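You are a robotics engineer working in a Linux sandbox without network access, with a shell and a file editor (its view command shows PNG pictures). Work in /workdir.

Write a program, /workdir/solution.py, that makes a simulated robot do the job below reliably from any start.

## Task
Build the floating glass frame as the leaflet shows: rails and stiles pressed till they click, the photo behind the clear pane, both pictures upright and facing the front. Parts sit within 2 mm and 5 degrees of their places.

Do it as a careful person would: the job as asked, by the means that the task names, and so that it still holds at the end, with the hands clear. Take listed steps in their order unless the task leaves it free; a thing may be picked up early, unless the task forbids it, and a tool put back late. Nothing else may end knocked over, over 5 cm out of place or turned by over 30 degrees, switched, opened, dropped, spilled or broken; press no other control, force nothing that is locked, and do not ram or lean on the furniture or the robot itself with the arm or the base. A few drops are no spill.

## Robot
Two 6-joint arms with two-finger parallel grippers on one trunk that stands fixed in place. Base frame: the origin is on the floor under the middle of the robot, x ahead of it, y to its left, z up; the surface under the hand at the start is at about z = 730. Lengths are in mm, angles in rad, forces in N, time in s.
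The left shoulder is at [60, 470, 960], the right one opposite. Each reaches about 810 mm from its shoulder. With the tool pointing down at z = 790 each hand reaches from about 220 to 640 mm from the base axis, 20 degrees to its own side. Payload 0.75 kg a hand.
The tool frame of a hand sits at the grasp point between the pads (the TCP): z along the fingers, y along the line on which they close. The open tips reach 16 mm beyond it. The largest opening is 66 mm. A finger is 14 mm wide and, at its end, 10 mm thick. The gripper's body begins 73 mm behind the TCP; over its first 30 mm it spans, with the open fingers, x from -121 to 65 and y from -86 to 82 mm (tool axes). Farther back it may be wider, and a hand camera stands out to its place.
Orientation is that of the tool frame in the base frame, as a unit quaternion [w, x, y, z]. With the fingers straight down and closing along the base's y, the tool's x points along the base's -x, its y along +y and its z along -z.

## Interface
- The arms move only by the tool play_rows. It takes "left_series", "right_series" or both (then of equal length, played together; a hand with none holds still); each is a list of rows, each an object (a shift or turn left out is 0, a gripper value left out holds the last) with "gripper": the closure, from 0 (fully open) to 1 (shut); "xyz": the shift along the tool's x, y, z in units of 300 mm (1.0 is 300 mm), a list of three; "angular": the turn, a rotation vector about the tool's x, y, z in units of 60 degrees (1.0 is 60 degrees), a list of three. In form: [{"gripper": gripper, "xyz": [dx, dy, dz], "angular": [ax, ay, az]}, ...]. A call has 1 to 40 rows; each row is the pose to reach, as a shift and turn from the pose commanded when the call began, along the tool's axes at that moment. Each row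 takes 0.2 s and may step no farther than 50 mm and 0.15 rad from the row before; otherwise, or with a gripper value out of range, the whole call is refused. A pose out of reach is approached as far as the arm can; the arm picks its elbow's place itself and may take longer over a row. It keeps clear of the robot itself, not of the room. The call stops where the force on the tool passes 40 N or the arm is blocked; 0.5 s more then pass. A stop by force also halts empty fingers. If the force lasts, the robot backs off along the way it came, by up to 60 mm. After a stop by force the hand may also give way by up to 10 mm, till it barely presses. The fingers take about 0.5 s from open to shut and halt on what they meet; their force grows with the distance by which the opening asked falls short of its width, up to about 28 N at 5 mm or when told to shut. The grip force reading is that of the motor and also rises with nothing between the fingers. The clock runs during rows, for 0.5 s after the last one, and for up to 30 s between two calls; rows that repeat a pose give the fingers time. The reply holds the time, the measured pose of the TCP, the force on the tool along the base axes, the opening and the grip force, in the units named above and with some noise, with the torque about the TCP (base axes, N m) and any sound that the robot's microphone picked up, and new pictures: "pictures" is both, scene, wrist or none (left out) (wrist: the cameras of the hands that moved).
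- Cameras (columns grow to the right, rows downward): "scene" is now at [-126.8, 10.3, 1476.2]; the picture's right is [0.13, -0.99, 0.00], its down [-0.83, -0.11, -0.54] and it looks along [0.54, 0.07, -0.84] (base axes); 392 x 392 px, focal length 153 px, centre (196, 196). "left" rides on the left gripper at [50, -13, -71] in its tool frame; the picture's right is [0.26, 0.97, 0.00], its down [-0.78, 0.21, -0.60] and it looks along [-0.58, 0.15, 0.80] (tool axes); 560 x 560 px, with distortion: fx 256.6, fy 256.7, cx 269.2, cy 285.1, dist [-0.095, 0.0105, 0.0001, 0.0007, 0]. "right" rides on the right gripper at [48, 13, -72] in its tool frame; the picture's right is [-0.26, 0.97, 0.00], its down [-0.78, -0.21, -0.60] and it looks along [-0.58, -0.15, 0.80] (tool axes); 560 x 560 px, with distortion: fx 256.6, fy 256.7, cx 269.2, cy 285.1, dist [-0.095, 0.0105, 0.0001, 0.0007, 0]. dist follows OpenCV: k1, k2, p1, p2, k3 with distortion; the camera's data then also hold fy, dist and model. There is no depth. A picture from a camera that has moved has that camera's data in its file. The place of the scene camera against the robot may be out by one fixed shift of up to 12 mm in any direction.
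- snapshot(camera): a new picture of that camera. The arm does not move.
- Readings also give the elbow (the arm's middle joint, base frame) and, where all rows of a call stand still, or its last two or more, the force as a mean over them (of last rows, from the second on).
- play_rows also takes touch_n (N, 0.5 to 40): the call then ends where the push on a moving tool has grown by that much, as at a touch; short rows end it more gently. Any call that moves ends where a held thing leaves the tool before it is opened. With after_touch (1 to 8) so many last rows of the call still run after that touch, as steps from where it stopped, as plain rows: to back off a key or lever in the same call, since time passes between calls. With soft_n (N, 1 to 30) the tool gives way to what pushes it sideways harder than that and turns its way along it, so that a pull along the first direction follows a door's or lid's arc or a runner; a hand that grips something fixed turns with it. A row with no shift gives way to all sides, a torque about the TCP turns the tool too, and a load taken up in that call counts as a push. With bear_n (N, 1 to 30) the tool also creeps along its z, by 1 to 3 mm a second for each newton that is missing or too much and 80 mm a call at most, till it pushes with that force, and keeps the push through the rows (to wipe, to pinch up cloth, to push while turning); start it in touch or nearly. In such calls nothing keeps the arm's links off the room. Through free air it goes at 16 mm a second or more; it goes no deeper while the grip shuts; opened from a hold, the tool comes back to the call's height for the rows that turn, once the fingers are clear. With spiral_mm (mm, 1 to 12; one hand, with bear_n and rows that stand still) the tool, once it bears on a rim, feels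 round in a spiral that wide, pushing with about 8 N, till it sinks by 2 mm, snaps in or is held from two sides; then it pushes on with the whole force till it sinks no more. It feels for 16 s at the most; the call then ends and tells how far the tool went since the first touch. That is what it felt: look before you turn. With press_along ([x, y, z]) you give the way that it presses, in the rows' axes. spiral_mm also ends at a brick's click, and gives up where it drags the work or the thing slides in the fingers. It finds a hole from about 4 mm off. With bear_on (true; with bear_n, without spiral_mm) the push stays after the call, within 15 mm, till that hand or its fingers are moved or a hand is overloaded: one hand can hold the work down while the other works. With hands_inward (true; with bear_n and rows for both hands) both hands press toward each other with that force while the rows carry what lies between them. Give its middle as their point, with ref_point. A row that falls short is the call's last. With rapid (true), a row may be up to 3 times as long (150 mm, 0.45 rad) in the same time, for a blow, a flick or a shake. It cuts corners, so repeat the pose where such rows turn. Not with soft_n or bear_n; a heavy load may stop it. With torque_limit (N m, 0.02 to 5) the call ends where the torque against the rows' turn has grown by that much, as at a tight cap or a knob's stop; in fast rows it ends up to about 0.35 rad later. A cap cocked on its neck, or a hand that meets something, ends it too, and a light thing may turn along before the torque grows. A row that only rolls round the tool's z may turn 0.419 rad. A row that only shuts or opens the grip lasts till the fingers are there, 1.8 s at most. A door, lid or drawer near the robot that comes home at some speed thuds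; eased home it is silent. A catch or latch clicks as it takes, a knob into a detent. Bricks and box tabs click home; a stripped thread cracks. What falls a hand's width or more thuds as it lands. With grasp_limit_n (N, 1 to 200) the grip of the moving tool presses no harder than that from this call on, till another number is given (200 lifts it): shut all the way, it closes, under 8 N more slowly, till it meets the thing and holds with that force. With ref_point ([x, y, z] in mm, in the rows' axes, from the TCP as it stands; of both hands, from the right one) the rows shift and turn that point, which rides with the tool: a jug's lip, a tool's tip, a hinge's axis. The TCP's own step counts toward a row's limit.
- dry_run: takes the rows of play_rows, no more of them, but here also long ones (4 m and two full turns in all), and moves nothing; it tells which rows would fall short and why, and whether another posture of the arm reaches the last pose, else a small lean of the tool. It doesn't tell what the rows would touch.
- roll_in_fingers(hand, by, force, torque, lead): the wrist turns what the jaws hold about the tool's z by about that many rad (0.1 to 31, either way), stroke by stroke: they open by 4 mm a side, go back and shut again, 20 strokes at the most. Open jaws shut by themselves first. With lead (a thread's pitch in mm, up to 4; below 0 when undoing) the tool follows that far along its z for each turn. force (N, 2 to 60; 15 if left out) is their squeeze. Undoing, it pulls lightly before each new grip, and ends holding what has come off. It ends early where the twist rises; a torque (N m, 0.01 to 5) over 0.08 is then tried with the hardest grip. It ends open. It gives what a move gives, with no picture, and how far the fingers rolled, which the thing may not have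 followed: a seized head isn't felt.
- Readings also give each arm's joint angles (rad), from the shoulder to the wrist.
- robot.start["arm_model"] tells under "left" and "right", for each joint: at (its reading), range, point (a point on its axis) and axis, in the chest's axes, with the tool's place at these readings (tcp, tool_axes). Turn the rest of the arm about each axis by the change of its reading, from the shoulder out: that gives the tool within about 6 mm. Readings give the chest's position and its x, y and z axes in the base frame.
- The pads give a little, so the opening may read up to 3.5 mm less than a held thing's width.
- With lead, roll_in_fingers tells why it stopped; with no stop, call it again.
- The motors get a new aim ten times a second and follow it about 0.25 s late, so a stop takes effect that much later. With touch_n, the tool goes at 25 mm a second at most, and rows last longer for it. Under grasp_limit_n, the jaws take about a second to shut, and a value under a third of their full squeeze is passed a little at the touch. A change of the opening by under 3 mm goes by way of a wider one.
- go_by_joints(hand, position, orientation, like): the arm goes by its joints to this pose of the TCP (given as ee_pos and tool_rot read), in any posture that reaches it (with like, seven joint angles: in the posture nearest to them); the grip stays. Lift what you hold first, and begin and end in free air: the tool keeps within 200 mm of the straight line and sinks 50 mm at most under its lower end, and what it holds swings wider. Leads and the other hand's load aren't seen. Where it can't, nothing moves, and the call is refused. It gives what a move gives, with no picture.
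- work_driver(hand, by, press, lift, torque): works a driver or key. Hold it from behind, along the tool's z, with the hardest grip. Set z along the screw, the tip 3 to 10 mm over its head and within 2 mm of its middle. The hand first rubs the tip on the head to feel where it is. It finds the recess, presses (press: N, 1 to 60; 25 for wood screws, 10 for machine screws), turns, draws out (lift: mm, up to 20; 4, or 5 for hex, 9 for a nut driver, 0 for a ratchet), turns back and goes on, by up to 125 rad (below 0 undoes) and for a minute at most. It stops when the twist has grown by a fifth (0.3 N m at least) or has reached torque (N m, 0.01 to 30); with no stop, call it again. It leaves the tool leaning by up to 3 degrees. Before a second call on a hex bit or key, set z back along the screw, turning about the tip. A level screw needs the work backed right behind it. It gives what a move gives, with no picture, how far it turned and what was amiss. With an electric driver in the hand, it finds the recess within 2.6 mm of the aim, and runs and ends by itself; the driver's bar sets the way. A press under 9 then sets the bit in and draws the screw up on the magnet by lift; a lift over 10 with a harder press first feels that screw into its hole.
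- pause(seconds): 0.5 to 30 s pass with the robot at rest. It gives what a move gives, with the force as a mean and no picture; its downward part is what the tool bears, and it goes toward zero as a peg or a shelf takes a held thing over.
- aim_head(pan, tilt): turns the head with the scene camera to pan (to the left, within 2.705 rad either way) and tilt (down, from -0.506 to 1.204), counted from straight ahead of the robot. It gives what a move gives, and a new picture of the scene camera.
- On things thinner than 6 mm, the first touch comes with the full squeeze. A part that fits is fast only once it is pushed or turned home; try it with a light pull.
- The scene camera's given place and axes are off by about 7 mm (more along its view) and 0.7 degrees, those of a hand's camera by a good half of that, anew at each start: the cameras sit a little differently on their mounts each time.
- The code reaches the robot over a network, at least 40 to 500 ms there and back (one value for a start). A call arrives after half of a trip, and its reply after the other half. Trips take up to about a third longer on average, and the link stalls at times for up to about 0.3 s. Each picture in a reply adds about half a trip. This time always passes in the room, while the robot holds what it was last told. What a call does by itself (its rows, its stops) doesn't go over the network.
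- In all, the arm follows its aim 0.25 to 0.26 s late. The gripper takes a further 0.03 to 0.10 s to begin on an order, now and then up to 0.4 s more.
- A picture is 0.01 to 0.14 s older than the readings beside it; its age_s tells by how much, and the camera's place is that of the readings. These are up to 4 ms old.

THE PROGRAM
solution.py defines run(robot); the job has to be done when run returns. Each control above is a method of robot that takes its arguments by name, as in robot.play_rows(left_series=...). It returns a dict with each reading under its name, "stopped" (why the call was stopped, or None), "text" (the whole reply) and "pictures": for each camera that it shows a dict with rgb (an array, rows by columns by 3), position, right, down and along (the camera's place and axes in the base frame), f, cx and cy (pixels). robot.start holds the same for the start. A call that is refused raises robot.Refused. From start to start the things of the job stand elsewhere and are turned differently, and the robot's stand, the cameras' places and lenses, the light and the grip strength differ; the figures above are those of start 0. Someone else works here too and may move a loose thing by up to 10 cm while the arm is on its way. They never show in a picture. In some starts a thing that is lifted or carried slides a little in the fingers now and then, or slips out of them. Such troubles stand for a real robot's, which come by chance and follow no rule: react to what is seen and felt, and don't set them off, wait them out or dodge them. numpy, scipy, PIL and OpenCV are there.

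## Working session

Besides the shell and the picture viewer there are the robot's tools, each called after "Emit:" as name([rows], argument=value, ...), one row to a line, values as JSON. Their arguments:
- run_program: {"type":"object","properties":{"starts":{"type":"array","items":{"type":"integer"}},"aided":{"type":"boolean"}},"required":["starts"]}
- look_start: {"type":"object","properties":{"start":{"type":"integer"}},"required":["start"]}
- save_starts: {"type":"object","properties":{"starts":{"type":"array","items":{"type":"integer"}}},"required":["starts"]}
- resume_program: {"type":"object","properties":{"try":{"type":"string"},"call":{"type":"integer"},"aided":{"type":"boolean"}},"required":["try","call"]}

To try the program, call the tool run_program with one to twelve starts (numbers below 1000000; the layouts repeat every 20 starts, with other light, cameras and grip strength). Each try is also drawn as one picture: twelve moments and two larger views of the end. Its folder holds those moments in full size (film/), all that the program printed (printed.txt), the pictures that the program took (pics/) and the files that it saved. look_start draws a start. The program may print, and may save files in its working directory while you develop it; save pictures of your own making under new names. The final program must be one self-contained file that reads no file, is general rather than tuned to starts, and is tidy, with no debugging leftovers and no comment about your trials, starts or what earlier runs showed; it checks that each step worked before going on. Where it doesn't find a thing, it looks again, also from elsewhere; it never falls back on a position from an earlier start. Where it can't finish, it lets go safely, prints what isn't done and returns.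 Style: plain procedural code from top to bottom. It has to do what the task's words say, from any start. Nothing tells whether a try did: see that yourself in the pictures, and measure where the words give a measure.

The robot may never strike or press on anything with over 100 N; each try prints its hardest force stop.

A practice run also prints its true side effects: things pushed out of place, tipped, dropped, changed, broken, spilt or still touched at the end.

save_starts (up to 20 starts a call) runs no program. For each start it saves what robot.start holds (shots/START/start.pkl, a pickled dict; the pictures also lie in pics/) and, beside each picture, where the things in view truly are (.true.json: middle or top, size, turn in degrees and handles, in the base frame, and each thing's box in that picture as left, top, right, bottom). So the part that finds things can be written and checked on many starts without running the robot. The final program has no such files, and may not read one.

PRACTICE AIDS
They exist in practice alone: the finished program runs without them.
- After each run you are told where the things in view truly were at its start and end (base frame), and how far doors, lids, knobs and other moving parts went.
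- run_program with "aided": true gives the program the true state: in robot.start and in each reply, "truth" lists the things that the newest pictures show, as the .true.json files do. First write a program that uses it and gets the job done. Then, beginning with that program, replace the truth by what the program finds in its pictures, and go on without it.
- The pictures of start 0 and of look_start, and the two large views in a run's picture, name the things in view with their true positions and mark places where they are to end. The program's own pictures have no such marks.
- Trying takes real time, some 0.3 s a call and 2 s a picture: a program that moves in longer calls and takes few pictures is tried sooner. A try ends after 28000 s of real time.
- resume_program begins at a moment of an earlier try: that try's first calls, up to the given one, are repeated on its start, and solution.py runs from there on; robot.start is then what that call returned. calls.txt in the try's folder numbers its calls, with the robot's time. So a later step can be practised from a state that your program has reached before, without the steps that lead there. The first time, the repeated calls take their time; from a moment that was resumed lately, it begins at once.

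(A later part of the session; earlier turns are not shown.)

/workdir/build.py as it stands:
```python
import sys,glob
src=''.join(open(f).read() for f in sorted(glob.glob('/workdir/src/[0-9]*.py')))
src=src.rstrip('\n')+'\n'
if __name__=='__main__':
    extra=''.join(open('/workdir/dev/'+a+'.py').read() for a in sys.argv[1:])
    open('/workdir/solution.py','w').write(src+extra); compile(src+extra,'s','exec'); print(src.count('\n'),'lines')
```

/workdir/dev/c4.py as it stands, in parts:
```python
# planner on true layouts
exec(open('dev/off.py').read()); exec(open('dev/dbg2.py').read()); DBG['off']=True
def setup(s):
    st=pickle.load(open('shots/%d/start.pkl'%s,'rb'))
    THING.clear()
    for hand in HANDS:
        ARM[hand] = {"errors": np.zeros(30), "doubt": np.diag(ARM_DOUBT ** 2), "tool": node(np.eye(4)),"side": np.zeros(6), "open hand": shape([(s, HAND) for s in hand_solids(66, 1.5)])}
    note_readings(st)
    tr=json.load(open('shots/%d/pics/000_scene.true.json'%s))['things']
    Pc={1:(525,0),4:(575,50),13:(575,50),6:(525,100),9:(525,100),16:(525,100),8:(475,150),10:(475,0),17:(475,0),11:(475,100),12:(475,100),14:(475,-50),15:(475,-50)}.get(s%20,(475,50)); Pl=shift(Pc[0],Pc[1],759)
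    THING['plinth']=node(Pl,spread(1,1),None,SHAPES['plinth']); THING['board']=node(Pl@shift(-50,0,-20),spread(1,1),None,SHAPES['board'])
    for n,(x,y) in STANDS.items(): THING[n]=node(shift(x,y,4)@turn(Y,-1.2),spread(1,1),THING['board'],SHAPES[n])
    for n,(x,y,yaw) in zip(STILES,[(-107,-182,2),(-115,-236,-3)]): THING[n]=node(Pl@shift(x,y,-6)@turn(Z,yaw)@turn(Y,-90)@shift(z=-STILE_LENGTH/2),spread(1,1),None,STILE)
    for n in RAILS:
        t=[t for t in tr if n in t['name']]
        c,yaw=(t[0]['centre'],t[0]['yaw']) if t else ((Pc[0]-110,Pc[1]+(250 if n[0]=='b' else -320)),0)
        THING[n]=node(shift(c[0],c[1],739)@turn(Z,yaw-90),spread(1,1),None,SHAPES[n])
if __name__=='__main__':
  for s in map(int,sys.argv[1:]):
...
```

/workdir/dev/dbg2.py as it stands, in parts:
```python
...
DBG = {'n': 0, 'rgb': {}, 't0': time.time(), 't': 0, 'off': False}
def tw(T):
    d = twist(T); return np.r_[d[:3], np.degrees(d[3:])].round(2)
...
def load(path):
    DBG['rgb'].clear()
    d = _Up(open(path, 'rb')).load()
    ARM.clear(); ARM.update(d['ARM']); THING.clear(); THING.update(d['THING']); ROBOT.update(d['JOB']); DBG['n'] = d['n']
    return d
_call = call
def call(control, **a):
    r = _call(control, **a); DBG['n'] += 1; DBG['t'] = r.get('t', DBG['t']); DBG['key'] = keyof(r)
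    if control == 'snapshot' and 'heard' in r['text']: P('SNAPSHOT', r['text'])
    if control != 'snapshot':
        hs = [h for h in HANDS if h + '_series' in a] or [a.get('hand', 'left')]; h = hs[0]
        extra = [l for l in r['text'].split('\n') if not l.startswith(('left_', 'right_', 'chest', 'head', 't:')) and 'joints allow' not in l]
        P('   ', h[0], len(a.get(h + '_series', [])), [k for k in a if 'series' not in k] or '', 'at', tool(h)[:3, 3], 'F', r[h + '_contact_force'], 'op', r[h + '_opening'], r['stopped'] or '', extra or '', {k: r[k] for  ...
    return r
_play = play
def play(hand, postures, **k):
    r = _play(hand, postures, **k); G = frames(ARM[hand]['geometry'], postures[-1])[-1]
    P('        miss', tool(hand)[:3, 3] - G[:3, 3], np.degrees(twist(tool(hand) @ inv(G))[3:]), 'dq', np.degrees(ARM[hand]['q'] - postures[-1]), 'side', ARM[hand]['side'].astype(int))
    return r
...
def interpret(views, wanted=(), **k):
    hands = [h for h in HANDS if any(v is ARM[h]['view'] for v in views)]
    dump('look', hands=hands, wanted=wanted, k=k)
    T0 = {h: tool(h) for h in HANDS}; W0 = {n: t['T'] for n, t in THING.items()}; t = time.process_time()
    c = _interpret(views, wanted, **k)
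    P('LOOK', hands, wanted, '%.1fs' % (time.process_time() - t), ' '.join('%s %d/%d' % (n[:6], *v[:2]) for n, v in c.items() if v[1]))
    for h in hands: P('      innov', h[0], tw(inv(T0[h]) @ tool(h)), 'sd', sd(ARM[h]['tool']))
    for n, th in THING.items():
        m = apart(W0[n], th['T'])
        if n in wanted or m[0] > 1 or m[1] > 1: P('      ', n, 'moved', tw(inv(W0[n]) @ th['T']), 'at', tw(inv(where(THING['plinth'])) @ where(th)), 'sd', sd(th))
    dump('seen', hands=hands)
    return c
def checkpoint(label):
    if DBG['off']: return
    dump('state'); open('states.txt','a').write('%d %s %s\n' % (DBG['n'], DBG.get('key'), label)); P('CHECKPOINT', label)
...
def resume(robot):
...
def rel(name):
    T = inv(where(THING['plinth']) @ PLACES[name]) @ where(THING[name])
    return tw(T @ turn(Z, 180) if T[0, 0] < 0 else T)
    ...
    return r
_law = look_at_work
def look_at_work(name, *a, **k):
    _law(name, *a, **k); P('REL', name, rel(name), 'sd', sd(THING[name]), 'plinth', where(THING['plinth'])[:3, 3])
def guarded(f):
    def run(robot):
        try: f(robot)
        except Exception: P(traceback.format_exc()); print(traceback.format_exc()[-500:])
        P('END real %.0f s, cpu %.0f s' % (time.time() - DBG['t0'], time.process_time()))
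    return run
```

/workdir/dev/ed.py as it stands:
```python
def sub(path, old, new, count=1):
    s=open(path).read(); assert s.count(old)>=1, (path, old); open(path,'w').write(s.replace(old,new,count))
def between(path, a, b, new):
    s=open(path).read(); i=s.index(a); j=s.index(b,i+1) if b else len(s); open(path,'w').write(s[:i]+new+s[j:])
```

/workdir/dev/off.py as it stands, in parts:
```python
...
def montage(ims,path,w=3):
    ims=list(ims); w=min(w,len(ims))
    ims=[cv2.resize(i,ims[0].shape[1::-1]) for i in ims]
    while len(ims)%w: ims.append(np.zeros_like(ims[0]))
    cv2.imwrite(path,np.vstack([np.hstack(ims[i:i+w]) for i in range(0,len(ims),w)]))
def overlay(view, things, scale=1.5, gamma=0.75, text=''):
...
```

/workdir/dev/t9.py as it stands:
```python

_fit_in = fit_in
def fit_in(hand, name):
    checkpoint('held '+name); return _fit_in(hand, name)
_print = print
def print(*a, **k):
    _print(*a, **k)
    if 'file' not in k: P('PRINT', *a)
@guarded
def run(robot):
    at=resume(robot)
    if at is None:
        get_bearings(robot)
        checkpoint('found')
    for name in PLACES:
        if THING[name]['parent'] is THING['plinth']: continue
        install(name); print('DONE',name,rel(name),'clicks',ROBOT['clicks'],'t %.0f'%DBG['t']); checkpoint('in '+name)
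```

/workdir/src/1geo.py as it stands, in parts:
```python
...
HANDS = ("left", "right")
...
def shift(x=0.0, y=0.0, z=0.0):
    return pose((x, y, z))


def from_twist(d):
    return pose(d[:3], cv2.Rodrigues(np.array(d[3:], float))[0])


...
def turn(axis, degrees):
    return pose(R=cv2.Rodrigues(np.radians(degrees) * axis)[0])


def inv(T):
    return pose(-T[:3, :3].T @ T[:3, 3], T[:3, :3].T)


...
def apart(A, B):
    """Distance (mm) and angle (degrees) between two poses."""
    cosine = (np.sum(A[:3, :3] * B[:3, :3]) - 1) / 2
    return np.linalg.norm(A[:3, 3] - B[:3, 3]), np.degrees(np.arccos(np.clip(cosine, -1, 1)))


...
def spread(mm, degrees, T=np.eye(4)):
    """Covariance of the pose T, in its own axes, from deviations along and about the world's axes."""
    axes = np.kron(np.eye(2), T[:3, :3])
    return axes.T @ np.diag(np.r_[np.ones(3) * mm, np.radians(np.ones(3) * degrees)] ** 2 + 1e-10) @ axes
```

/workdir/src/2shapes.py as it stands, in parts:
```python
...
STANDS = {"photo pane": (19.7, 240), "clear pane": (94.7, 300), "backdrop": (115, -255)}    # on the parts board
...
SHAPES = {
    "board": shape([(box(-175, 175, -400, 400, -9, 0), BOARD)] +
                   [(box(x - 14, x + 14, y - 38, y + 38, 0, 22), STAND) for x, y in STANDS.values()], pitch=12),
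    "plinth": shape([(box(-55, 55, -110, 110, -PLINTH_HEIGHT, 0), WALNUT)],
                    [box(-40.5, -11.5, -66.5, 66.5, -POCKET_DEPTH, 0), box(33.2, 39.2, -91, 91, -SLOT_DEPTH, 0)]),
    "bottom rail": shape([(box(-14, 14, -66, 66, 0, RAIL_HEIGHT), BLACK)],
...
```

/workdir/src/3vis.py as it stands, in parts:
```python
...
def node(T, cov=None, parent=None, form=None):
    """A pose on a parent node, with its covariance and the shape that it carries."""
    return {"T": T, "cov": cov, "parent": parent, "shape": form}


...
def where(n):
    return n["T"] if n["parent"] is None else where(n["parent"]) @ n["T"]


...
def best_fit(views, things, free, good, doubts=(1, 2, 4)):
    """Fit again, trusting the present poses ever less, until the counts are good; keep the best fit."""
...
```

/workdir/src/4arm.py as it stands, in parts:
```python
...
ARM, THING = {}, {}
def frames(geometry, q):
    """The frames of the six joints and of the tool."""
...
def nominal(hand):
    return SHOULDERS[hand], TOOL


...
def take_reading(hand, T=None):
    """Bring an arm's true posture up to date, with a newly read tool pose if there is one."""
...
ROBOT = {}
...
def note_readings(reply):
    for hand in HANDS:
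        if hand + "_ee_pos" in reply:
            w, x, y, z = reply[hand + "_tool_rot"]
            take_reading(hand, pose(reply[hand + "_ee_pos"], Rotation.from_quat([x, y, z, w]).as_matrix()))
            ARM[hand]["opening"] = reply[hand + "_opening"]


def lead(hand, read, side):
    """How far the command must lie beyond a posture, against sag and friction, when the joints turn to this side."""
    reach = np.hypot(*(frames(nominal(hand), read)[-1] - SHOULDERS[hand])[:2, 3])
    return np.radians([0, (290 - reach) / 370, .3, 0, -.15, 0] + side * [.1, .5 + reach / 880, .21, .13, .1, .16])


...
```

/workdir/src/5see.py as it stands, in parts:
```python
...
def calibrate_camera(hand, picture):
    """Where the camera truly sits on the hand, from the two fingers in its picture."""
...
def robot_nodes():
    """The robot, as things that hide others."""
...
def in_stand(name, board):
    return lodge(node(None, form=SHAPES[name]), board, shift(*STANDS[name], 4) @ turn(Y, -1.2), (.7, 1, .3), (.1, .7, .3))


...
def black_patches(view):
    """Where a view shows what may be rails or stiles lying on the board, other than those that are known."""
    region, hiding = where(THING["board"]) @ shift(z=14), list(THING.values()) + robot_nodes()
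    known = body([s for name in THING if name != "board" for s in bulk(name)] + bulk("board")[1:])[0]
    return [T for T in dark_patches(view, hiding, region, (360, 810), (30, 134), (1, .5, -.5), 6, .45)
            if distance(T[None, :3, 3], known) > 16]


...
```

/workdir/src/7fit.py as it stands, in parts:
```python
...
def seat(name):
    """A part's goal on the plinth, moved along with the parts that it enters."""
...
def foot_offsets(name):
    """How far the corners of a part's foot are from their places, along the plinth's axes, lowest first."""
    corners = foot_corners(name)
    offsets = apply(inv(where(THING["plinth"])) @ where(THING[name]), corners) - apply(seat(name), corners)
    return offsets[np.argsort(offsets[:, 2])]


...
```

```bash
cd /workdir && python - <<'E'
exec(open('dev/ed.py').read())
between('dev/dbg2.py','_law = look_at_work',None,'''_law = look_at_work
def look_at_work(name, *a, **k):
    _law(name, *a, **k); o = foot_offsets(name) if 'goal' in THING[name] else np.zeros((4, 3))
    T = inv(seat(name)) @ inv(where(THING['plinth'])) @ where(THING[name]); R = seat(name)[:3, :3]
    P('REL', name, 'low', o[0].round(1), 'z', o[1:, 2].round(1), 'rot', (R @ tw(T)[3:]).round(1), 'seat', (seat(name) - THING[name]['goal'])[:3, 3].round(1), 'plinth', where(THING['plinth'])[:2, 3].round(1))
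class Cap(BaseException): pass
def guarded(f):
    def run(robot):
        try: f(robot)
        except (Exception, Cap): P(traceback.format_exc()); print(traceback.format_exc()[-300:])
        P('END real %.0f s, cpu %.0f s' % (time.time() - DBG['t0'], time.process_time()))
    return run
def traced(f):
    def g(hand, name, *a):
        P('BEGIN', f.__name__, name, *a[:1]); r = f(hand, name, *a); P('RESULT', f.__name__, name, r); return r
    return g
enter, push_home, let_go, carry_over = map(traced, (enter, push_home, let_go, carry_over))
_fit_in = fit_in
def fit_in(hand, name):
    checkpoint('held '+name); return _fit_in(hand, name)
_install = install
def install(name):
    DBG['cap'] = DBG['t'] + DBG.get('allow', 420)
    if THING[name]['parent'] is not THING['plinth']: _install(name)
    P('DONE', name, rel(name), 'clicks', ROBOT['clicks']); checkpoint('in ' + name); DBG['cap'] = 1e9
_print = print
def print(*a, **k):
    _print(*a, **k)
    if 'file' not in k and not DBG['off']: P('PRINT', *a)
''')
sub('dev/dbg2.py',"    r = _call(control, **a);","    if DBG['t'] > DBG.get('cap', 1e9): raise Cap()\n    r = _call(control, **a);")
sub('dev/dbg2.py',"' '.join('%s %d/%d' % (n[:6], *v[:2]) for n, v in c.items() if v[1])","' '.join('%s %d/%d' % (n[:6], *v[:2]) + ('(%d/%d)' % (*v[3:],) if n in wanted else '') for n, v in c.items() if v[1])")
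open('dev/t9.py','w').write('''_gb = get_bearings
def get_bearings(robot):
    if resume(robot) is None:
        _gb(robot); checkpoint('found')
run = guarded(run)
''')
sub('dev/c4.py',"for n,(x,y) in STANDS.items(): THING[n]=node(shift(x,y,4)@turn(Y,-1.2),spread(1,1),THING['board'],SHAPES[n])","for n in STANDS: THING[n]=in_stand(n,THING['board'])")
sub('dev/c4.py',"def setup(s):","def setup(s,Pn=None):")
sub('dev/c4.py',"Pl=shift(Pc[0],Pc[1],759)","d=np.subtract(Pn or Pc,Pc); Pc=Pn or Pc; Pl=shift(Pc[0],Pc[1],759)")
sub('dev/c4.py',"(t[0]['centre'],t[0]['yaw']) if t","(t[0]['centre'][:2]+d,t[0]['yaw']) if t")
sub('dev/c4.py',"    note_readings(st)\n","    note_readings(st); DBG['st']=st\n")
between('dev/c4.py',"if __name__==",None,"")
open('dev/fake.py','w').write('''# the whole program on an ideal robot without pictures: fake.py LAYOUT[:x,y] ...
exec(open('dev/c4.py').read())
import io
class Fake:
    class Refused(Exception): pass
    def __init__(s): s.cmd={h:frames(nominal(h),ARM[h]['command'])[-1] for h in HANDS}; s.op={h:66 for h in HANDS}; s.t=0
    def play_rows(s,**a):
        (k,rows),=a.items(); h=k[:-7]; assert 1<=len(rows)<=40; last=np.eye(4); s.t+=.2*len(rows)+1.2; text=''
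        for r in rows:
            if 'gripper' in r: s.op[h]=DBG['w'] if r['gripper']==1 else 66*(1-r['gripper']); continue
            T=from_twist(np.r_[np.array(r['xyz'])*300,np.array(r['angular'])*np.pi/3]); mm,dg=apart(last,T); last=T
            assert mm<=50 and dg<=8.59,(mm,dg)
        s.cmd[h]=s.cmd[h]@last; T=DBG.pop('to',None)
        T=frames(nominal(h),ARM[h]['read'])[-1] if T is None else T
        x,y,z,w=Rotation.from_matrix(T[:3,:3]).as_quat()
        return {'t':s.t,'text':DBG.pop('text',''),'stopped':None,h+'_ee_pos':T[:3,3],h+'_tool_rot':[w,x,y,z],h+'_opening':s.op[h],h+'_contact_force':[0,0,0]}
_p2,_b2,_pk2,_s2=play,bear,pick,send
def send(h,c):
    if 'goal' in DBG: DBG['to']=DBG.pop('goal')
    r=_s2(h,c); return r
def play(h,ps,touching=False):
    c=frames(nominal(h),ps[-1])[-1]; DBG['goal']=c; _p2(h,ps); take_reading(h,c)
def bear(h,steps,*a):
    DBG['goal']=steps[-1][0]
    if steps[-1][1][2]<-9.5: DBG['text']='heard: snap'
    _b2(h,steps,*a)
def pick(name,h,g,stop): DBG['w']=g[2]-.5; _pk2(name,h,g,stop)
def snapshots(h): return []
def interpret(v,wanted=()): return {n:np.full(5,100) for n in THING}
def get_bearings(r): ROBOT.update(robot=r,clicks=0)
def P(*a):
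    if a[0] in ('PLAN','DONE') or a[:2]==('RESULT','carry_over'): _print('  ',*[x for x in (a if a[0]!='PLAN' else a[:6]+a[6:8]+a[10:])])
if '-q' in sys.argv:
    def P(*a):
        if a[0]=='PLAN': _print('  %s %s %s %s%s'%(a[1][:6],a[2][0],a[3][5:],a[5].round().astype(int)[1:],'' if a[11] is None else ' ->'),end='')
    def print(*a):
        if 'its place.' not in a[0]: _print(*a)
for a in sys.argv[1:]:
    if a[0]=='-': continue
    s,_,p=a.partition(':'); setup(int(s),eval(p) if p else None); _print('\\nlayout',a,where(THING['plinth'])[:2,3])
    for h in HANDS:
        ARM[h]["command"] = ARM[h]["read"] + lead(h, ARM[h]["read"], np.zeros(6)); calibrate_camera(h,DBG['st']['pictures'][h])
    DBG['t']=0; run(Fake()); _print(' t',round(DBG['t']))
''')
E
time python dev/fake.py 0
```

```text
layout 0 [475.  50.]
   PLAN bottom rail left cost 4.5 pad [ 0. 45. 17.] dir [ 0.   -0.5  -0.87] stop [-172.57  291.59  -20.     -0.     -0.   -169.27] 7.6s
   PLAN bottom rail left cost 0.4 pad [ 0.  0. 17.] dir [ 0.   -0.26 -0.97] stop None 1.5sTraceback (most recent call last):
  File "/workdir/dev/fake.py", line 43, in <module>
    DBG['t']=0; run(Fake()); _print(' t',round(DBG['t']))
                ~~~^^^^^^^^
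  File "<string>", line 1645, in run
  File "<string>", line 119, in install
  File "<string>", line 1617, in install
  File "<string>", line 115, in fit_in
  File "<string>", line 1578, in fit_in
  File "<string>", line 110, in g
  File "<string>", line 1484, in carry_over
  File "<string>", line 1454, in watch
  File "<string>", line 1077, in go_and_face
  File "<string>", line 821, in travel
  File "/workdir/dev/fake.py", line 22, in play
    c=frames(nominal(h),ps[-1])[-1]; DBG['goal']=c; _p2(h,ps); take_reading(h,c)
                                                    ~~~^^^^^^
  File "<string>", line 55, in play
  File "<string>", line 768, in play
  File "/workdir/dev/fake.py", line 20, in send
    r=_s2(h,c); return r
  File "<string>", line 747, in send
  File "<string>", line 46, in call
  File "<string>", line 75, in keyof
KeyError: 'pictures'

real	0m21.743s
user	0m22.037s
sys	0m0.375s
```

```bash
cd /workdir && sed -i "s/^def snapshots(h): return \[\]/def snapshots(h): return []\ndef keyof(r): return ''/" dev/fake.py && time python dev/fake.py 0
```

```text
layout 0 [475.  50.]
   PLAN bottom rail left cost 4.5 pad [ 0. 45. 17.] dir [ 0.   -0.5  -0.87] stop [-172.57  291.59  -20.     -0.     -0.   -169.27] 9.2s
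   PLAN bottom rail left cost 0.4 pad [ 0.  0. 17.] dir [ 0.   -0.26 -0.97] stop None 1.8s
   RESULT carry_over bottom rail [array([-1,  1]), array([-1, -1])]
   DONE bottom rail [0. 0. 0. 0. 0. 0.] clicks 1
The bottom rail is in its place.
   PLAN first stile right cost 1.2 pad [ 0.  0. 24.] dir [-1.  0.  0.] stop [-166.56  -90.87   -6.    -78.58  -62.77  -78.58] 5.3s
   PLAN first stile left cost 0.3 pad [ 0.  0. 24.] dir [-0.91  0.   -0.42] stop None 1.4s
   RESULT carry_over first stile [array([ 1, -1]), array([1, 1])]
   DONE first stile [ 0.  0.  0.  0.  0. -0.] clicks 2
The first stile is in its place.
   PLAN second stile right cost 0.3 pad [ 0.  0. 24.] dir [-0.91  0.   -0.42] stop None 1.9s
   RESULT carry_over second stile [array([ 1, -1]), array([1, 1])]
   DONE second stile [ 0.  0.  0.  0.  0. -0.] clicks 3
The second stile is in its place.
   PLAN photo pane left cost 0.6 pad [  0.   0. 134.] dir [ 0.   -0.57 -0.82] stop None 1.6s
   RESULT carry_over photo pane [array([1, 1]), array([ 1, -1])]
   DONE photo pane [0. 0. 0. 0. 0. 0.] clicks 3
The photo pane is in its place.
   PLAN clear pane left cost 1.1 pad [  0.   0. 141.] dir [ 0.    0.57 -0.82] stop None 1.3s
   RESULT carry_over clear pane [array([1, 1]), array([ 1, -1])]
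   DONE clear pane [ 0.  0.  0.  0.  0. -0.] clicks 3
The clear pane is in its place.
   PLAN top rail right cost 2.1 pad [ 0. 25. 10.] dir [ 0.  0. -1.] stop [-170.43  -30.4   -20.     -0.     -0.   -178.13] 7.9s
   PLAN top rail left cost 0.4 pad [ 0.  0. 10.] dir [ 0.    0.26 -0.97] stop None 1.8s
   RESULT carry_over top rail [array([1, 1]), array([ 1, -1])]
   DONE top rail [ 0.  0.  0.  0.  0. -0.] clicks 4
The top rail is in its place.
   PLAN backdrop right cost 2.6 pad [  0. -45. 203.] dir [ 0.    0.74 -0.67] stop None 1.1s
   RESULT carry_over backdrop [array([-1,  1]), array([-1, -1])]
   DONE backdrop [0. 0. 0. 0. 0. 0.] clicks 4
The backdrop is in its place.
 t 567
real	1m57.193s
user	1m47.151s
sys	0m9.592s
```

```bash
cd /workdir && python build.py dbg2 t9 && (nohup python dev/fake.py -q 4 6 1 14 8 4:575,150 4:575,-50 > /tmp/fake1.txt 2>&1 &)
```

```text
1649 lines
```

Emit:
run_program(starts=[21,23,24,26,28,30,31,34])

```text
start 21: the program ran to its end; ended at 82 s after 12 calls; force stops 0; side effects: none; picture: runs/020_start21/film.png
truly, at the start (base frame, mm): sunset photo pane middle [493.0, 240.0, 816.0], turned -90.0 degrees; clear cover pane middle [568.0, 300.0, 816.0], turned -90.0 degrees; backdrop picture middle [588.0, -255.0, 850.0], turned -90.0 degrees; mortised bottom rail middle [434.0, 259.0, 751.0], turned 66.0 degrees; grooved stile middle [418.0, -182.0, 753.0], turned -88.0 degrees; grooved stile middle [410.0, -236.0, 753.0], turned -93.0 degrees; nailed top rail middle [415.0, -320.0, 747.0], turned -2.0 degrees; floating frame parts board middle [475.0, 0.0, 745.0], turned -90.0 degrees; weighted plinth middle [525.0, 0.0, 749.0], turned -90.0 degrees; round foot middle [570.0, -495.0, 739.0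], turned -90.0 degrees; finial collar middle [570.0, -575.0, 735.0], turned -90.0 degrees; tapered stem middle [660.0, -495.0, 741.0], turned -90.0 degrees; candle cup middle [660.0, -575.0, 747.0], turned -90.0 degrees; ball bead middle [570.0, -665.0, 744.0], turned -90.0 degrees; spool spindle middle [750.0, -495.0, 745.0], turned -90.0 degrees; vase spindle middle [750.0, -575.0, 756.0], turned -90.0 degrees
truly, at the end (base frame, mm): sunset photo pane middle [493.0, 240.0, 816.0], turned -90.0 degrees; clear cover pane middle [568.0, 300.0, 816.0], turned -90.0 degrees; backdrop picture middle [588.0, -255.0, 850.0], turned -90.0 degrees; mortised bottom rail middle [434.0, 259.0, 751.0], turned 66.0 degrees; grooved stile middle [418.0, -182.0, 753.0], turned -88.0 degrees; grooved stile middle [410.0, -236.0, 753.0], turned -93.0 degrees; nailed top rail middle [415.0, -320.0, 747.0], turned -2.0 degrees; floating frame parts board middle [475.0, 0.0, 745.0], turned -90.0 degrees; weighted plinth middle [525.0, 0.0, 749.0], turned -90.0 degrees; round foot middle [570.0, -495.0, 739.0], turned -90.0 degrees; tapered stem middle [660.0, -495.0, 741.0], turned -90.0 degrees; finial collar middle [570.0, -575.0, 735.0], turned -90.0 degrees; candle cup middle [660.0, -575.0, 747.0], turned -90.0 degrees; spool spindle middle [750.0, -495.0, 745.0], turned -90.0 degrees; floating glass frame leaflet middle [775.0, -45.0, 863.0], turned -88.0 degrees
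  play(hand, [angles(ARM[hand]["geometry"], start @ from_twist(d * (k + 1) / rows)) for k in range(rows)], touching)
    ~~~~^^^^^^^^^^^^^^^^^^^^^^^^^^^^^^^^^^^^^^^^^^^^^^^^^^^^^^^^^^^^^^^^^^^^^^^^^^^^^^^^^^^^^^^^^^^^^^^^^^^^^^^^^^^^^^
TypeError: play() takes 2 positional arguments but 3 were given

start 23: the program ran to its end; ended at 79 s after 12 calls; force stops 0; side effects: none; picture: runs/020_start23/film.png
truly, at the start (base frame, mm): sunset photo pane middle [443.0, 290.0, 816.0], turned -90.0 degrees; clear cover pane middle [518.0, 350.0, 816.0], turned -90.0 degrees; backdrop picture middle [538.0, -205.0, 850.0], turned -90.0 degrees; mortised bottom rail middle [335.0, 301.0, 751.0], turned 73.0 degrees; grooved stile middle [368.0, -132.0, 753.0], turned -88.0 degrees; grooved stile middle [360.0, -186.0, 753.0], turned -93.0 degrees; nailed top rail middle [346.0, -259.0, 747.0], turned -177.0 degrees; floating frame parts board middle [425.0, 50.0, 745.0], turned -90.0 degrees; weighted plinth middle [475.0, 50.0, 749.0], turned -90.0 degrees
truly, at the end (base frame, mm): sunset photo pane middle [443.0, 290.0, 816.0], turned -90.0 degrees; clear cover pane middle [518.0, 350.0, 816.0], turned -90.0 degrees; backdrop picture middle [538.0, -205.0, 850.0], turned -90.0 degrees; mortised bottom rail middle [335.0, 301.0, 751.0], turned 73.0 degrees; grooved stile middle [368.0, -132.0, 753.0], turned -88.0 degrees; grooved stile middle [360.0, -186.0, 753.0], turned -93.0 degrees; nailed top rail middle [346.0, -259.0, 747.0], turned -177.0 degrees; floating frame parts board middle [425.0, 50.0, 745.0], turned -90.0 degrees; weighted plinth middle [475.0, 50.0, 749.0], turned -90.0 degrees; round foot middle [520.0, -445.0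, 739.0], turned -90.0 degrees; tapered stem middle [610.0, -445.0, 741.0], turned -90.0 degrees; finial collar middle [520.0, -525.0, 735.0], turned -90.0 degrees
  play(hand, [angles(ARM[hand]["geometry"], start @ from_twist(d * (k + 1) / rows)) for k in range(rows)], touching)
    ~~~~^^^^^^^^^^^^^^^^^^^^^^^^^^^^^^^^^^^^^^^^^^^^^^^^^^^^^^^^^^^^^^^^^^^^^^^^^^^^^^^^^^^^^^^^^^^^^^^^^^^^^^^^^^^^^^
TypeError: play() takes 2 positional arguments but 3 were given

start 24: the program ran to its end; ended at 94 s after 12 calls; force stops 0; side effects: none; picture: runs/020_start24/film.png
truly, at the start (base frame, mm): sunset photo pane middle [543.0, 290.0, 816.0], turned -90.0 degrees; clear cover pane middle [618.0, 350.0, 816.0], turned -90.0 degrees; backdrop picture middle [638.0, -205.0, 850.0], turned -90.0 degrees; mortised bottom rail middle [478.0, 288.0, 751.0], turned 103.0 degrees; grooved stile middle [468.0, -132.0, 753.0], turned -88.0 degrees; grooved stile middle [460.0, -186.0, 753.0], turned -93.0 degrees; nailed top rail middle [465.0, -270.0, 747.0], turned -2.0 degrees; floating frame parts board middle [525.0, 50.0, 745.0], turned -90.0 degrees; weighted plinth middle [575.0, 50.0, 749.0], turned -90.0 degrees
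truly, at the end (base frame, mm): sunset photo pane middle [543.0, 290.0, 816.0], turned -90.0 degrees; clear cover pane middle [618.0, 350.0, 816.0], turned -90.0 degrees; backdrop picture middle [638.0, -205.0, 850.0], turned -90.0 degrees; mortised bottom rail middle [478.0, 288.0, 751.0], turned 103.0 degrees; grooved stile middle [468.0, -132.0, 753.0], turned -88.0 degrees; grooved stile middle [460.0, -186.0, 753.0], turned -93.0 degrees; nailed top rail middle [465.0, -270.0, 747.0], turned -2.0 degrees; floating frame parts board middle [525.0, 50.0, 745.0], turned -90.0 degrees; weighted plinth middle [575.0, 50.0, 749.0], turned -90.0 degrees; round foot middle [620.0, -445.0, 739.0], turned -90.0 degrees; finial collar middle [620.0, -525.0, 735.0], turned -90.0 degrees; tapered stem middle [710.0, -445.0, 741.0], turned -90.0 degrees
  play(hand, [angles(ARM[hand]["geometry"], start @ from_twist(d * (k + 1) / rows)) for k in range(rows)], touching)
    ~~~~^^^^^^^^^^^^^^^^^^^^^^^^^^^^^^^^^^^^^^^^^^^^^^^^^^^^^^^^^^^^^^^^^^^^^^^^^^^^^^^^^^^^^^^^^^^^^^^^^^^^^^^^^^^^^^
TypeError: play() takes 2 positional arguments but 3 were given

start 26: the program ran to its end; ended at 252 s after 31 calls; force stops 0; side effects: none; picture: runs/020_start26/film.png
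truly, at the start (base frame, mm): sunset photo pane middle [493.0, 340.0, 816.0], turned -90.0 degrees; clear cover pane middle [568.0, 400.0, 816.0], turned -90.0 degrees; backdrop picture middle [588.0, -155.0, 850.0], turned -90.0 degrees; mortised bottom rail middle [407.0, 342.0, 751.0], turned 154.0 degrees; grooved stile middle [418.0, -82.0, 753.0], turned -88.0 degrees; grooved stile middle [410.0, -136.0, 753.0], turned -93.0 degrees; nailed top rail middle [415.0, -220.0, 747.0], turned -2.0 degrees; floating frame parts board middle [475.0, 100.0, 745.0], turned -90.0 degrees; weighted plinth middle [525.0, 100.0, 749.0], turned -90.0 degrees; round foot middle [570.0, -395.0, 739.0], turned -90.0 degrees
truly, at the end (base frame, mm): sunset photo pane middle [493.0, 340.0, 816.0], turned -90.0 degrees; clear cover pane middle [568.0, 400.0, 816.0], turned -90.0 degrees; backdrop picture middle [588.0, -155.0, 850.0], turned -90.0 degrees; mortised bottom rail middle [407.0, 342.0, 751.0], turned 154.0 degrees; grooved stile middle [418.0, -82.0, 753.0], turned -88.0 degrees; grooved stile middle [410.0, -136.0, 753.0], turned -93.0 degrees; nailed top rail middle [415.0, -220.0, 747.0], turned -2.0 degrees; round foot middle [570.0, -395.0, 739.0], turned -90.0 degrees; finial collar middle [570.0, -475.0, 735.0], turned -90.0 degrees
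Giving up: not all rails and stiles are to be found. Not fitted: bottom rail, first stile, second stile, photo pane, clear pane, top rail, backdrop.

start 28: the program ran to its end; ended at 167 s after 27 calls; force stops 0; side effects: none; picture: runs/020_start28/film.png
truly, at the start (base frame, mm): sunset photo pane middle [443.0, 390.0, 816.0], turned -90.0 degrees; clear cover pane middle [518.0, 450.0, 816.0], turned -90.0 degrees; backdrop picture middle [538.0, -105.0, 850.0], turned -90.0 degrees; mortised bottom rail middle [317.0, 408.0, 751.0], turned 146.0 degrees; grooved stile middle [368.0, -32.0, 753.0], turned -88.0 degrees; grooved stile middle [360.0, -86.0, 753.0], turned -93.0 degrees; nailed top rail middle [365.0, -170.0, 747.0], turned -2.0 degrees; floating frame parts board middle [425.0, 150.0, 745.0], turned -90.0 degrees; weighted plinth middle [475.0, 150.0, 749.0], turned -90.0 degrees
truly, at the end (base frame, mm): sunset photo pane middle [443.0, 390.0, 816.0], turned -90.0 degrees; clear cover pane middle [518.0, 450.0, 816.0], turned -90.0 degrees; backdrop picture middle [538.0, -105.0, 850.0], turned -90.0 degrees; mortised bottom rail middle [331.0, 494.0, 751.0], turned 142.0 degrees; grooved stile middle [368.0, -32.0, 753.0], turned -88.0 degrees; grooved stile middle [360.0, -86.0, 753.0], turned -93.0 degrees; nailed top rail middle [365.0, -170.0, 747.0], turned -2.0 degrees; weighted plinth middle [475.0, 150.0, 749.0], turned -90.0 degrees; floating frame parts board middle [425.0, 150.0, 745.0], turned -90.0 degrees; round foot middle [520.0, -345.0, 739.0], turned -90.0 degrees
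the bottom rail is not where it was; trying again
  play(hand, [angles(ARM[hand]["geometry"], start @ from_twist(d * (k + 1) / rows)) for k in range(rows)], touching)
    ~~~~^^^^^^^^^^^^^^^^^^^^^^^^^^^^^^^^^^^^^^^^^^^^^^^^^^^^^^^^^^^^^^^^^^^^^^^^^^^^^^^^^^^^^^^^^^^^^^^^^^^^^^^^^^^^^^
TypeError: play() takes 2 positional arguments but 3 were given

start 30: the program ran to its end; ended at 196 s after 31 calls; force stops 0; side effects: none; picture: runs/020_start30/film.png
truly, at the start (base frame, mm): sunset photo pane middle [443.0, 240.0, 816.0], turned -90.0 degrees; clear cover pane middle [518.0, 300.0, 816.0], turned -90.0 degrees; backdrop picture middle [538.0, -255.0, 850.0], turned -90.0 degrees; mortised bottom rail middle [346.0, 254.0, 751.0], turned -5.0 degrees; grooved stile middle [368.0, -182.0, 753.0], turned -88.0 degrees; grooved stile middle [360.0, -236.0, 753.0], turned -93.0 degrees; nailed top rail middle [365.0, -320.0, 747.0], turned -2.0 degrees; floating frame parts board middle [425.0, 0.0, 745.0], turned -90.0 degrees; round foot middle [520.0, -495.0, 739.0], turned -90.0 degrees; weighted plinth middle [475.0, 0.0, 749.0], turned -90.0 degrees; tapered stem middle [610.0, -495.0, 741.0], turned -90.0 degrees; candle cup middle [610.0, -575.0, 747.0], turned -90.0 degrees
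truly, at the end (base frame, mm): sunset photo pane middle [443.0, 240.0, 816.0], turned -90.0 degrees; clear cover pane middle [518.0, 300.0, 816.0], turned -90.0 degrees; backdrop picture middle [538.0, -255.0, 850.0], turned -90.0 degrees; mortised bottom rail middle [346.0, 254.0, 751.0], turned -5.0 degrees; grooved stile middle [368.0, -182.0, 753.0], turned -88.0 degrees; grooved stile middle [360.0, -236.0, 753.0], turned -93.0 degrees; nailed top rail middle [365.0, -320.0, 747.0], turned -2.0 degrees; round foot middle [520.0, -495.0, 739.0], turned -90.0 degrees; finial collar middle [520.0, -575.0, 735.0], turned -90.0 degrees
Giving up: not all rails and stiles are to be found. Not fitted: bottom rail, first stile, second stile, photo pane, clear pane, top rail, backdrop.

start 31: the program ran to its end; ended at 78 s after 12 calls; force stops 0; side effects: none; picture: runs/020_start31/film.png
truly, at the start (base frame, mm): sunset photo pane middle [443.0, 340.0, 816.0], turned -90.0 degrees; clear cover pane middle [518.0, 400.0, 816.0], turned -90.0 degrees; backdrop picture middle [538.0, -155.0, 850.0], turned -90.0 degrees; mortised bottom rail middle [335.0, 340.0, 751.0], turned -86.0 degrees; grooved stile middle [368.0, -82.0, 753.0], turned -88.0 degrees; grooved stile middle [360.0, -136.0, 753.0], turned -93.0 degrees; nailed top rail middle [365.0, -220.0, 747.0], turned -2.0 degrees; floating frame parts board middle [425.0, 100.0, 745.0], turned -90.0 degrees; weighted plinth middle [475.0, 100.0, 749.0], turned -90.0 degrees; round foot middle [520.0, -395.0, 739.0], turned -90.0 degrees
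truly, at the end (base frame, mm): sunset photo pane middle [443.0, 340.0, 816.0], turned -90.0 degrees; clear cover pane middle [518.0, 400.0, 816.0], turned -90.0 degrees; backdrop picture middle [538.0, -155.0, 850.0], turned -90.0 degrees; mortised bottom rail middle [335.0, 340.0, 751.0], turned -86.0 degrees; grooved stile middle [368.0, -82.0, 753.0], turned -88.0 degrees; grooved stile middle [360.0, -136.0, 753.0], turned -93.0 degrees; nailed top rail middle [365.0, -220.0, 747.0], turned -2.0 degrees; floating frame parts board middle [425.0, 100.0, 745.0], turned -90.0 degrees; weighted plinth middle [475.0, 100.0, 749.0], turned -90.0 degrees; round foot middle [520.0, -395.0, 739.0], turned -90.0 degrees
  play(hand, [angles(ARM[hand]["geometry"], start @ from_twist(d * (k + 1) / rows)) for k in range(rows)], touching)
    ~~~~^^^^^^^^^^^^^^^^^^^^^^^^^^^^^^^^^^^^^^^^^^^^^^^^^^^^^^^^^^^^^^^^^^^^^^^^^^^^^^^^^^^^^^^^^^^^^^^^^^^^^^^^^^^^^^
TypeError: play() takes 2 positional arguments but 3 were given

start 34: the program ran to its end; ended at 63 s after 8 calls; force stops 0; side effects: none; picture: runs/020_start34/film.png
truly, at the start (base frame, mm): sunset photo pane middle [443.0, 190.0, 816.0], turned -90.0 degrees; clear cover pane middle [518.0, 250.0, 816.0], turned -90.0 degrees; backdrop picture middle [538.0, -305.0, 850.0], turned -90.0 degrees; mortised bottom rail middle [375.0, 187.0, 751.0], turned -107.0 degrees; grooved stile middle [368.0, -232.0, 753.0], turned -88.0 degrees; grooved stile middle [360.0, -286.0, 753.0], turned -93.0 degrees; nailed top rail middle [423.0, -371.0, 747.0], turned -157.0 degrees; floating frame parts board middle [425.0, -50.0, 745.0], turned -90.0 degrees; weighted plinth middle [475.0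, -50.0, 749.0], turned -90.0 degrees; round foot middle [520.0, -545.0, 739.0], turned -90.0 degrees; tapered stem middle [610.0, -545.0, 741.0], turned -90.0 degrees
truly, at the end (base frame, mm): sunset photo pane middle [443.0, 190.0, 816.0], turned -90.0 degrees; clear cover pane middle [518.0, 250.0, 816.0], turned -90.0 degrees; backdrop picture middle [538.0, -305.0, 850.0], turned -90.0 degrees; mortised bottom rail middle [375.0, 187.0, 751.0], turned -107.0 degrees; grooved stile middle [368.0, -232.0, 753.0], turned -88.0 degrees; grooved stile middle [360.0, -286.0, 753.0], turned -93.0 degrees; nailed top rail middle [423.0, -371.0, 747.0], turned -157.0 degrees; floating frame parts board middle [425.0, -50.0, 745.0], turned -90.0 degrees; weighted plinth middle [475.0, -50.0, 749.0], turned -90.0 degrees; round foot middle [520.0, -545.0, 739.0], turned -90.0 degrees; tapered stem middle [610.0, -545.0, 741.0], turned -90.0 degrees; candle cup middle [610.0, -625.0, 747.0], turned -90.0 degrees; spool spindle middle [700.0, -545.0, 745.0], turned -90.0 degrees; floating glass frame leaflet middle [767.0, -73.0, 863.0], turned -91.0 degrees
  play(hand, [angles(ARM[hand]["geometry"], start @ from_twist(d * (k + 1) / rows)) for k in range(rows)], touching)
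    ~~~~^^^^^^^^^^^^^^^^^^^^^^^^^^^^^^^^^^^^^^^^^^^^^^^^^^^^^^^^^^^^^^^^^^^^^^^^^^^^^^^^^^^^^^^^^^^^^^^^^^^^^^^^^^^^^^
TypeError: play() takes 2 positional arguments but 3 were given
```

```bash
cd /workdir && python - <<'E'
exec(open('dev/ed.py').read())
sub('dev/dbg2.py','def play(hand, postures, **k):\n    r = _play(hand, postures, **k)','def play(hand, postures, *a, **k):\n    r = _play(hand, postures, *a, **k)')
E
cat /tmp/fake1.txt; cat dev/c7.py; grep LOOK runs/020_start26/log.txt | cut -c1-170 | head -6; grep LOOK runs/020_start30/log.txt | cut -c1-170 | head -6
```

```text
# patches and identification offline
exec(open('dev/off.py').read()); exec(build.src.replace('found.append(region @ T)','found.append(region @ T); SC[found[-1].tobytes()]=best.max()')); exec(open('dev/dbg2.py').read()); DBG['off']=True
import glob
SC={}
_fit=fit;_em=end_match
def fit(*a):
    c=_fit(*a); print(c[0],int(c[0]@[4,-2,-1]),end='|'); return c
def end_match(*a):
    c=_em(*a); print('%.2f'%c,end=' '); return c
for f in sorted(glob.glob('runs/%s*/seen_*.pkl'%sys.argv[1]))[int(sys.argv[2]):int(sys.argv[3])]:
    d=load(f); v=ARM[d['hands'][0]]['view']
    if len(sys.argv)>4:
        for n in STILES+RAILS: THING.pop(n,None)
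    for p in black_patches(v):
        print(f[-7:-4],d['hands'][0][0],'%.2f'%SC[p.tobytes()],(inv(where(THING['plinth']))@p)[:2,3].round(),end=' '); r=identify(v,p)
        print([k for k in SHAPES if r and SHAPES[k] is r['shape']][:1])
[3 18s] LOOK ['left'] () 2.4s plinth 247/274 board 44/81 photo  638/670 clear  207/207 backdr 164/187
[5 34s] LOOK ['right'] () 1.4s plinth 350/350 board 48/49 photo  2/4 backdr 233/254
[7 60s] LOOK ['right'] () 0.6s plinth 329/331 board 57/62 clear  145/163 backdr 122/140 second 69/98
[9 78s] LOOK ['right'] () 0.7s plinth 350/350 board 51/53 photo  70/72 clear  30/31 backdr 255/279 first  21/34 second 157/159
[11 92s] LOOK ['right'] () 0.6s plinth 350/350 board 59/59 photo  290/337 clear  199/227 backdr 133/146 first  81/97 second 60/60 top ra 94/101
[13 106s] LOOK ['right'] () 0.7s plinth 350/350 board 55/55 photo  288/322 clear  315/328 backdr 250/279 first  180/190 second 83/99 top ra 25/61
[3 17s] LOOK ['left'] () 2.6s plinth 344/350 board 71/86 photo  372/500 clear  224/246 backdr 253/270
[5 38s] LOOK ['left'] () 0.5s plinth 311/350 board 41/42 backdr 94/106
[7 48s] LOOK ['right'] () 1.3s plinth 275/275 board 30/32 photo  342/379 clear  174/188
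[9 64s] LOOK ['right'] () 0.6s plinth 317/317 board 35/35 photo  26/34 backdr 134/134 first  185/185
[11 80s] LOOK ['left'] () 0.6s plinth 341/350 board 65/77 photo  414/537 clear  246/271 backdr 173/193 first  171/178 second 175/183 top ra 108/108
[13 94s] LOOK ['right'] () 0.6s plinth 345/348 board 56/56 photo  18/30 backdr 49/49 first  51/65 second 206/207 top ra 97/98
```

```bash
cd /workdir && ps aux | grep fake | head -3; sed -i 's/print(c\[0\],int(c\[0\]@\[4,-2,-1\]),end=.|.)/print(c[0,:3],end="|")/' dev/c7.py; python dev/c7.py 020_start26 0 14 | cut -c1-250; python dev/c7.py 020_start30 0 14 | cut -c1-250
```

```text
agent     4982  0.0  0.0   4320  2664 ?        S    14:36   0:00 grep fake
003 l 1.26 [-109. -174.] []
003 l 1.26 [-113.  246.] [166 172 174]|[ 78 108 108]|[ 83 108 108]|[ 88 140 178]|[ 83 129 165]|[135 147 186]|0.78 1.33 ['first stile']
003 l 1.19 [-113. -230.] []
003 l 0.93 [-109. -302.] []
005 r 1.04 [-113. -318.] [ 42  75 158]|[ 55 137 200]|[49 49 49]|[ 46  92 107]|[ 47  92 107]|[ 56  65 160]|[ 62 148 199]|0.80 0.75 []
005 r 0.71 [ -74. -181.] []
005 r 0.64 [-114. -234.] [ 60 103 169]|[ 58 102 169]|[77 90 90]|[77 90 90]|[ 96  96 151]|[ 89 109 183]|[ 62 127 189]|1.63 0.55 ['first stile']
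007 r 0.86 [-106. -177.] [128 159 214]|[125 139 197]|[74 94 94]|[73 94 94]|[173 173 200]|[102 120 211]|[109 120 211]|1.71 0.58 ['first stile']
007 r 0.82 [-109. -313.] []
009 r 1.07 [-110. -317.] [ 38  77 158]|[ 61  63 158]|[58 58 58]|[ 24  67 107]|[ 52  91 107]|[ 66  69 164]|0.84 0.96 ['top rail']
009 r 0.66 [ -66. -181.] []
011 r 0.86 [-106. -177.] [136 146 206]|[89 94 94]|[158 158 198]|[117 156 216]|[134 150 216]|1.69 0.62 ['first stile']
013 r 0.87 [-106. -177.] [ 92 135 214]|[ 76 128 207]|[ 82 108 108]|[44 68 68]|[131 134 179]|[109 137 225]|[114 140 225]|1.67 0.81 ['first stile']
015 r 0.84 [-106. -178.] [106 136 200]|[ 85 170 200]|[61 98 98]|[59 98 98]|[ 49  97 108]|[ 49  97 108]|[107 143 206]|[111 143 206]|1.07 1.09 []
017 r 0.86 [-106. -178.] [121 132 206]|[ 81 103 103]|[ 84 103 103]|[141 143 198]|[135 155 222]|[142 159 222]|0.84 0.73 []
019 r 0.86 [-106. -178.] [134 147 206]|[ 70 103 103]|[ 79 103 103]|[164 164 197]|[113 144 221]|[147 173 227]|0.90 0.71 []
021 r 0.85 [-110. -178.] [ 75  84 158]|[ 65  77 158]|[37 58 58]|[34 58 58]|[ 94  94 139]|[ 90 112 166]|[ 75  99 187]|0.84 0.83 []
023 r 0.84 [-106. -178.] [ 66  77 159]|[ 49  86 158]|[46 58 58]|[46 58 58]|[ 93  93 102]|[ 64 106 165]|[ 41  79 164]|0.92 0.63 []
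025 r 0.85 [-110. -178.] [ 68  95 159]|[ 66  99 159]|[28 58 58]|[29 58 58]|[ 96  97 102]|[ 50  89 165]|[ 47  87 165]|0.81 0.99 []
027 r 0.85 [-106. -178.] [ 58  86 158]|[ 87  96 161]|[32 58 58]|[33 58 58]|[134 135 184]|[107 129 209]|[120 138 198]|0.79 0.82 []
029 r 0.85 [-106. -178.] [ 78 112 159]|[ 67  97 159]|[42 58 58]|[42 58 58]|[ 94  94 104]|[ 55  88 163]|[ 65 100 165]|0.86 0.74 []
003 l 1.64 [-118. -234.] []
003 l 1.64 [-106. -174.] []
003 l 1.28 [-126.  258.] [168 200 200]|[167 200 200]|[51 98 98]|[51 98 98]|[ 42  96 106]|[ 41  96 106]|[144 181 204]|[146 181 204]|1.22 1.08 []
003 l 1.25 [-110. -298.] []
003 l 0.53 [-118. -266.] []
005 l 0.93 [-170. -238.] []
005 l 0.49 [-230. -226.] []
007 r 0.93 [-114. -234.] [106 140 214]|[110 142 214]|[ 53 108 108]|[ 54 108 108]|[192 192 209]|[ 80 148 212]|[ 98 192 218]|1.72 0.53 ['first stile']
007 r 0.67 [-86. 250.] []
007 r 0.63 [-122. -178.] []
007 r 0.51 [-66. 227.] []
009 r 1.19 [-106. -182.] [ 57 146 214]|[ 65 135 205]|[ 69 108 108]|[ 72 108 108]|[191 192 213]|[ 85 134 224]|[ 85 152 224]|1.66 0.54 ['first stile']
009 r 1.18 [-110. -318.] [ 58  70 158]|[ 61  65 158]|[58 58 58]|[ 28  64 109]|[ 48  91 106]|[ 55  78 175]|[ 57  74 168]|0.90 1.05 ['top rail']
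011 l 1.28 [-126.  258.] [ 99 141 200]|[ 95 139 200]|[59 98 98]|[61 98 98]|[ 60  97 104]|[ 61  97 104]|[107 149 206]|[111 152 206]|0.77 0.63 []
013 r 0.60 [-114. -209.] [ 37  87 142]|[ 43  79 117]|[25 38 38]|[24 37 37]|[20 58 80]|[64 65 78]|[ 28  50 152]|[38 72 85]|1.61 1.55 []
015 r 0.60 [-110. -209.] [ 17  54 140]|[ 63  80 102]|[0 9 9]|[0 9 9]|[31 50 63]|[ 40 122 196]|[ 48  97 132]|[ 55  73 100]|0.95 1.31 ['first stile']
015 r 0.47 [126. -65.] []
017 l 1.25 [-126.  259.] [ 68  92 158]|[ 70  94 158]|[21 58 58]|[22 58 58]|[ 83 137 193]|[ 82 118 173]|[ 63  97 166]|[ 63  96 166]|0.38 0.19 []
019 r 1.09 [-115.  247.] []
021 l 1.28 [-126.  259.] [194 201 206]|[57 81 81]|[59 68 68]|[ 80 133 197]|[ 61 118 186]|[119 135 181]|[124 137 180]|1.26 0.84 ['first stile']
021 l 0.74 [ -62. -273.] []
023 r 0.53 [-230.  106.] []
023 r 0.46 [-230.  -90.] []
025 l 1.28 [-126.  259.] [106 141 206]|[ 99 135 201]|[ 85 103 103]|[ 85 103 103]|[ 59  89 164]|[ 61  90 163]|[129 144 176]|[126 142 173]|1.15 0.88 []
027 r 0.49 [126. -53.] []
029 l 1.35 [-130.  259.] []
```

```bash
cd /workdir && cat > dev/d3.py <<'E'
exec(open('dev/off.py').read()); exec(open('dev/dbg2.py').read()); DBG['off']=True
ims=[]
for run,n in [a.split(':') for a in sys.argv[1:]]:
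    d=load('runs/%s/seen_%03d.pkl'%(run,int(n))); v=ARM[d['hands'][0]]['view']; others=list(THING.values())+robot_nodes()
    p=black_patches(v)[0]; T=p@shift(z=-14); part=node(T,spread((6,6,.4),(.3,.3,3),T),form=SHAPES['bottom rail'])
    c=best_fit([v],[part]+others,[part],lambda c:c[0,0]>.9*c[0,1],(1,1.6))[0]; print(n,c,tw(inv(T)@part['T']),tw(part['T']))
    ims.append(overlay(v,[part]+others,1.5,text=n))
montage(ims,'pics/a.png',2)
E
python dev/d3.py 020_start30:3 020_start30:11 020_start30:17 020_start30:25
```

```text
3 [ 81 172 214  29  40] [-5.66 -0.41  0.02 -0.01  0.18 -3.56] [ 351.36 -229.36  739.02    0.13    0.15  -93.6 ]
11 [ 99 141 200  31  33] [-0.48 -2.51 -0.19  0.06 -0.04 -0.34] [341.04 258.05 738.82   0.02  -0.07 -90.33]
17 [ 68  92 158  24  27] [-1.54 -2.85  0.03 -0.   -0.06  1.27] [340.82 259.72 739.04  -0.05  -0.04 -88.78]
25 [106 141 206  35  37] [-0.28 -2.91 -0.14  0.16  0.02 -0.58] [341.04 258.44 738.87   0.15  -0.11 -90.65]
```

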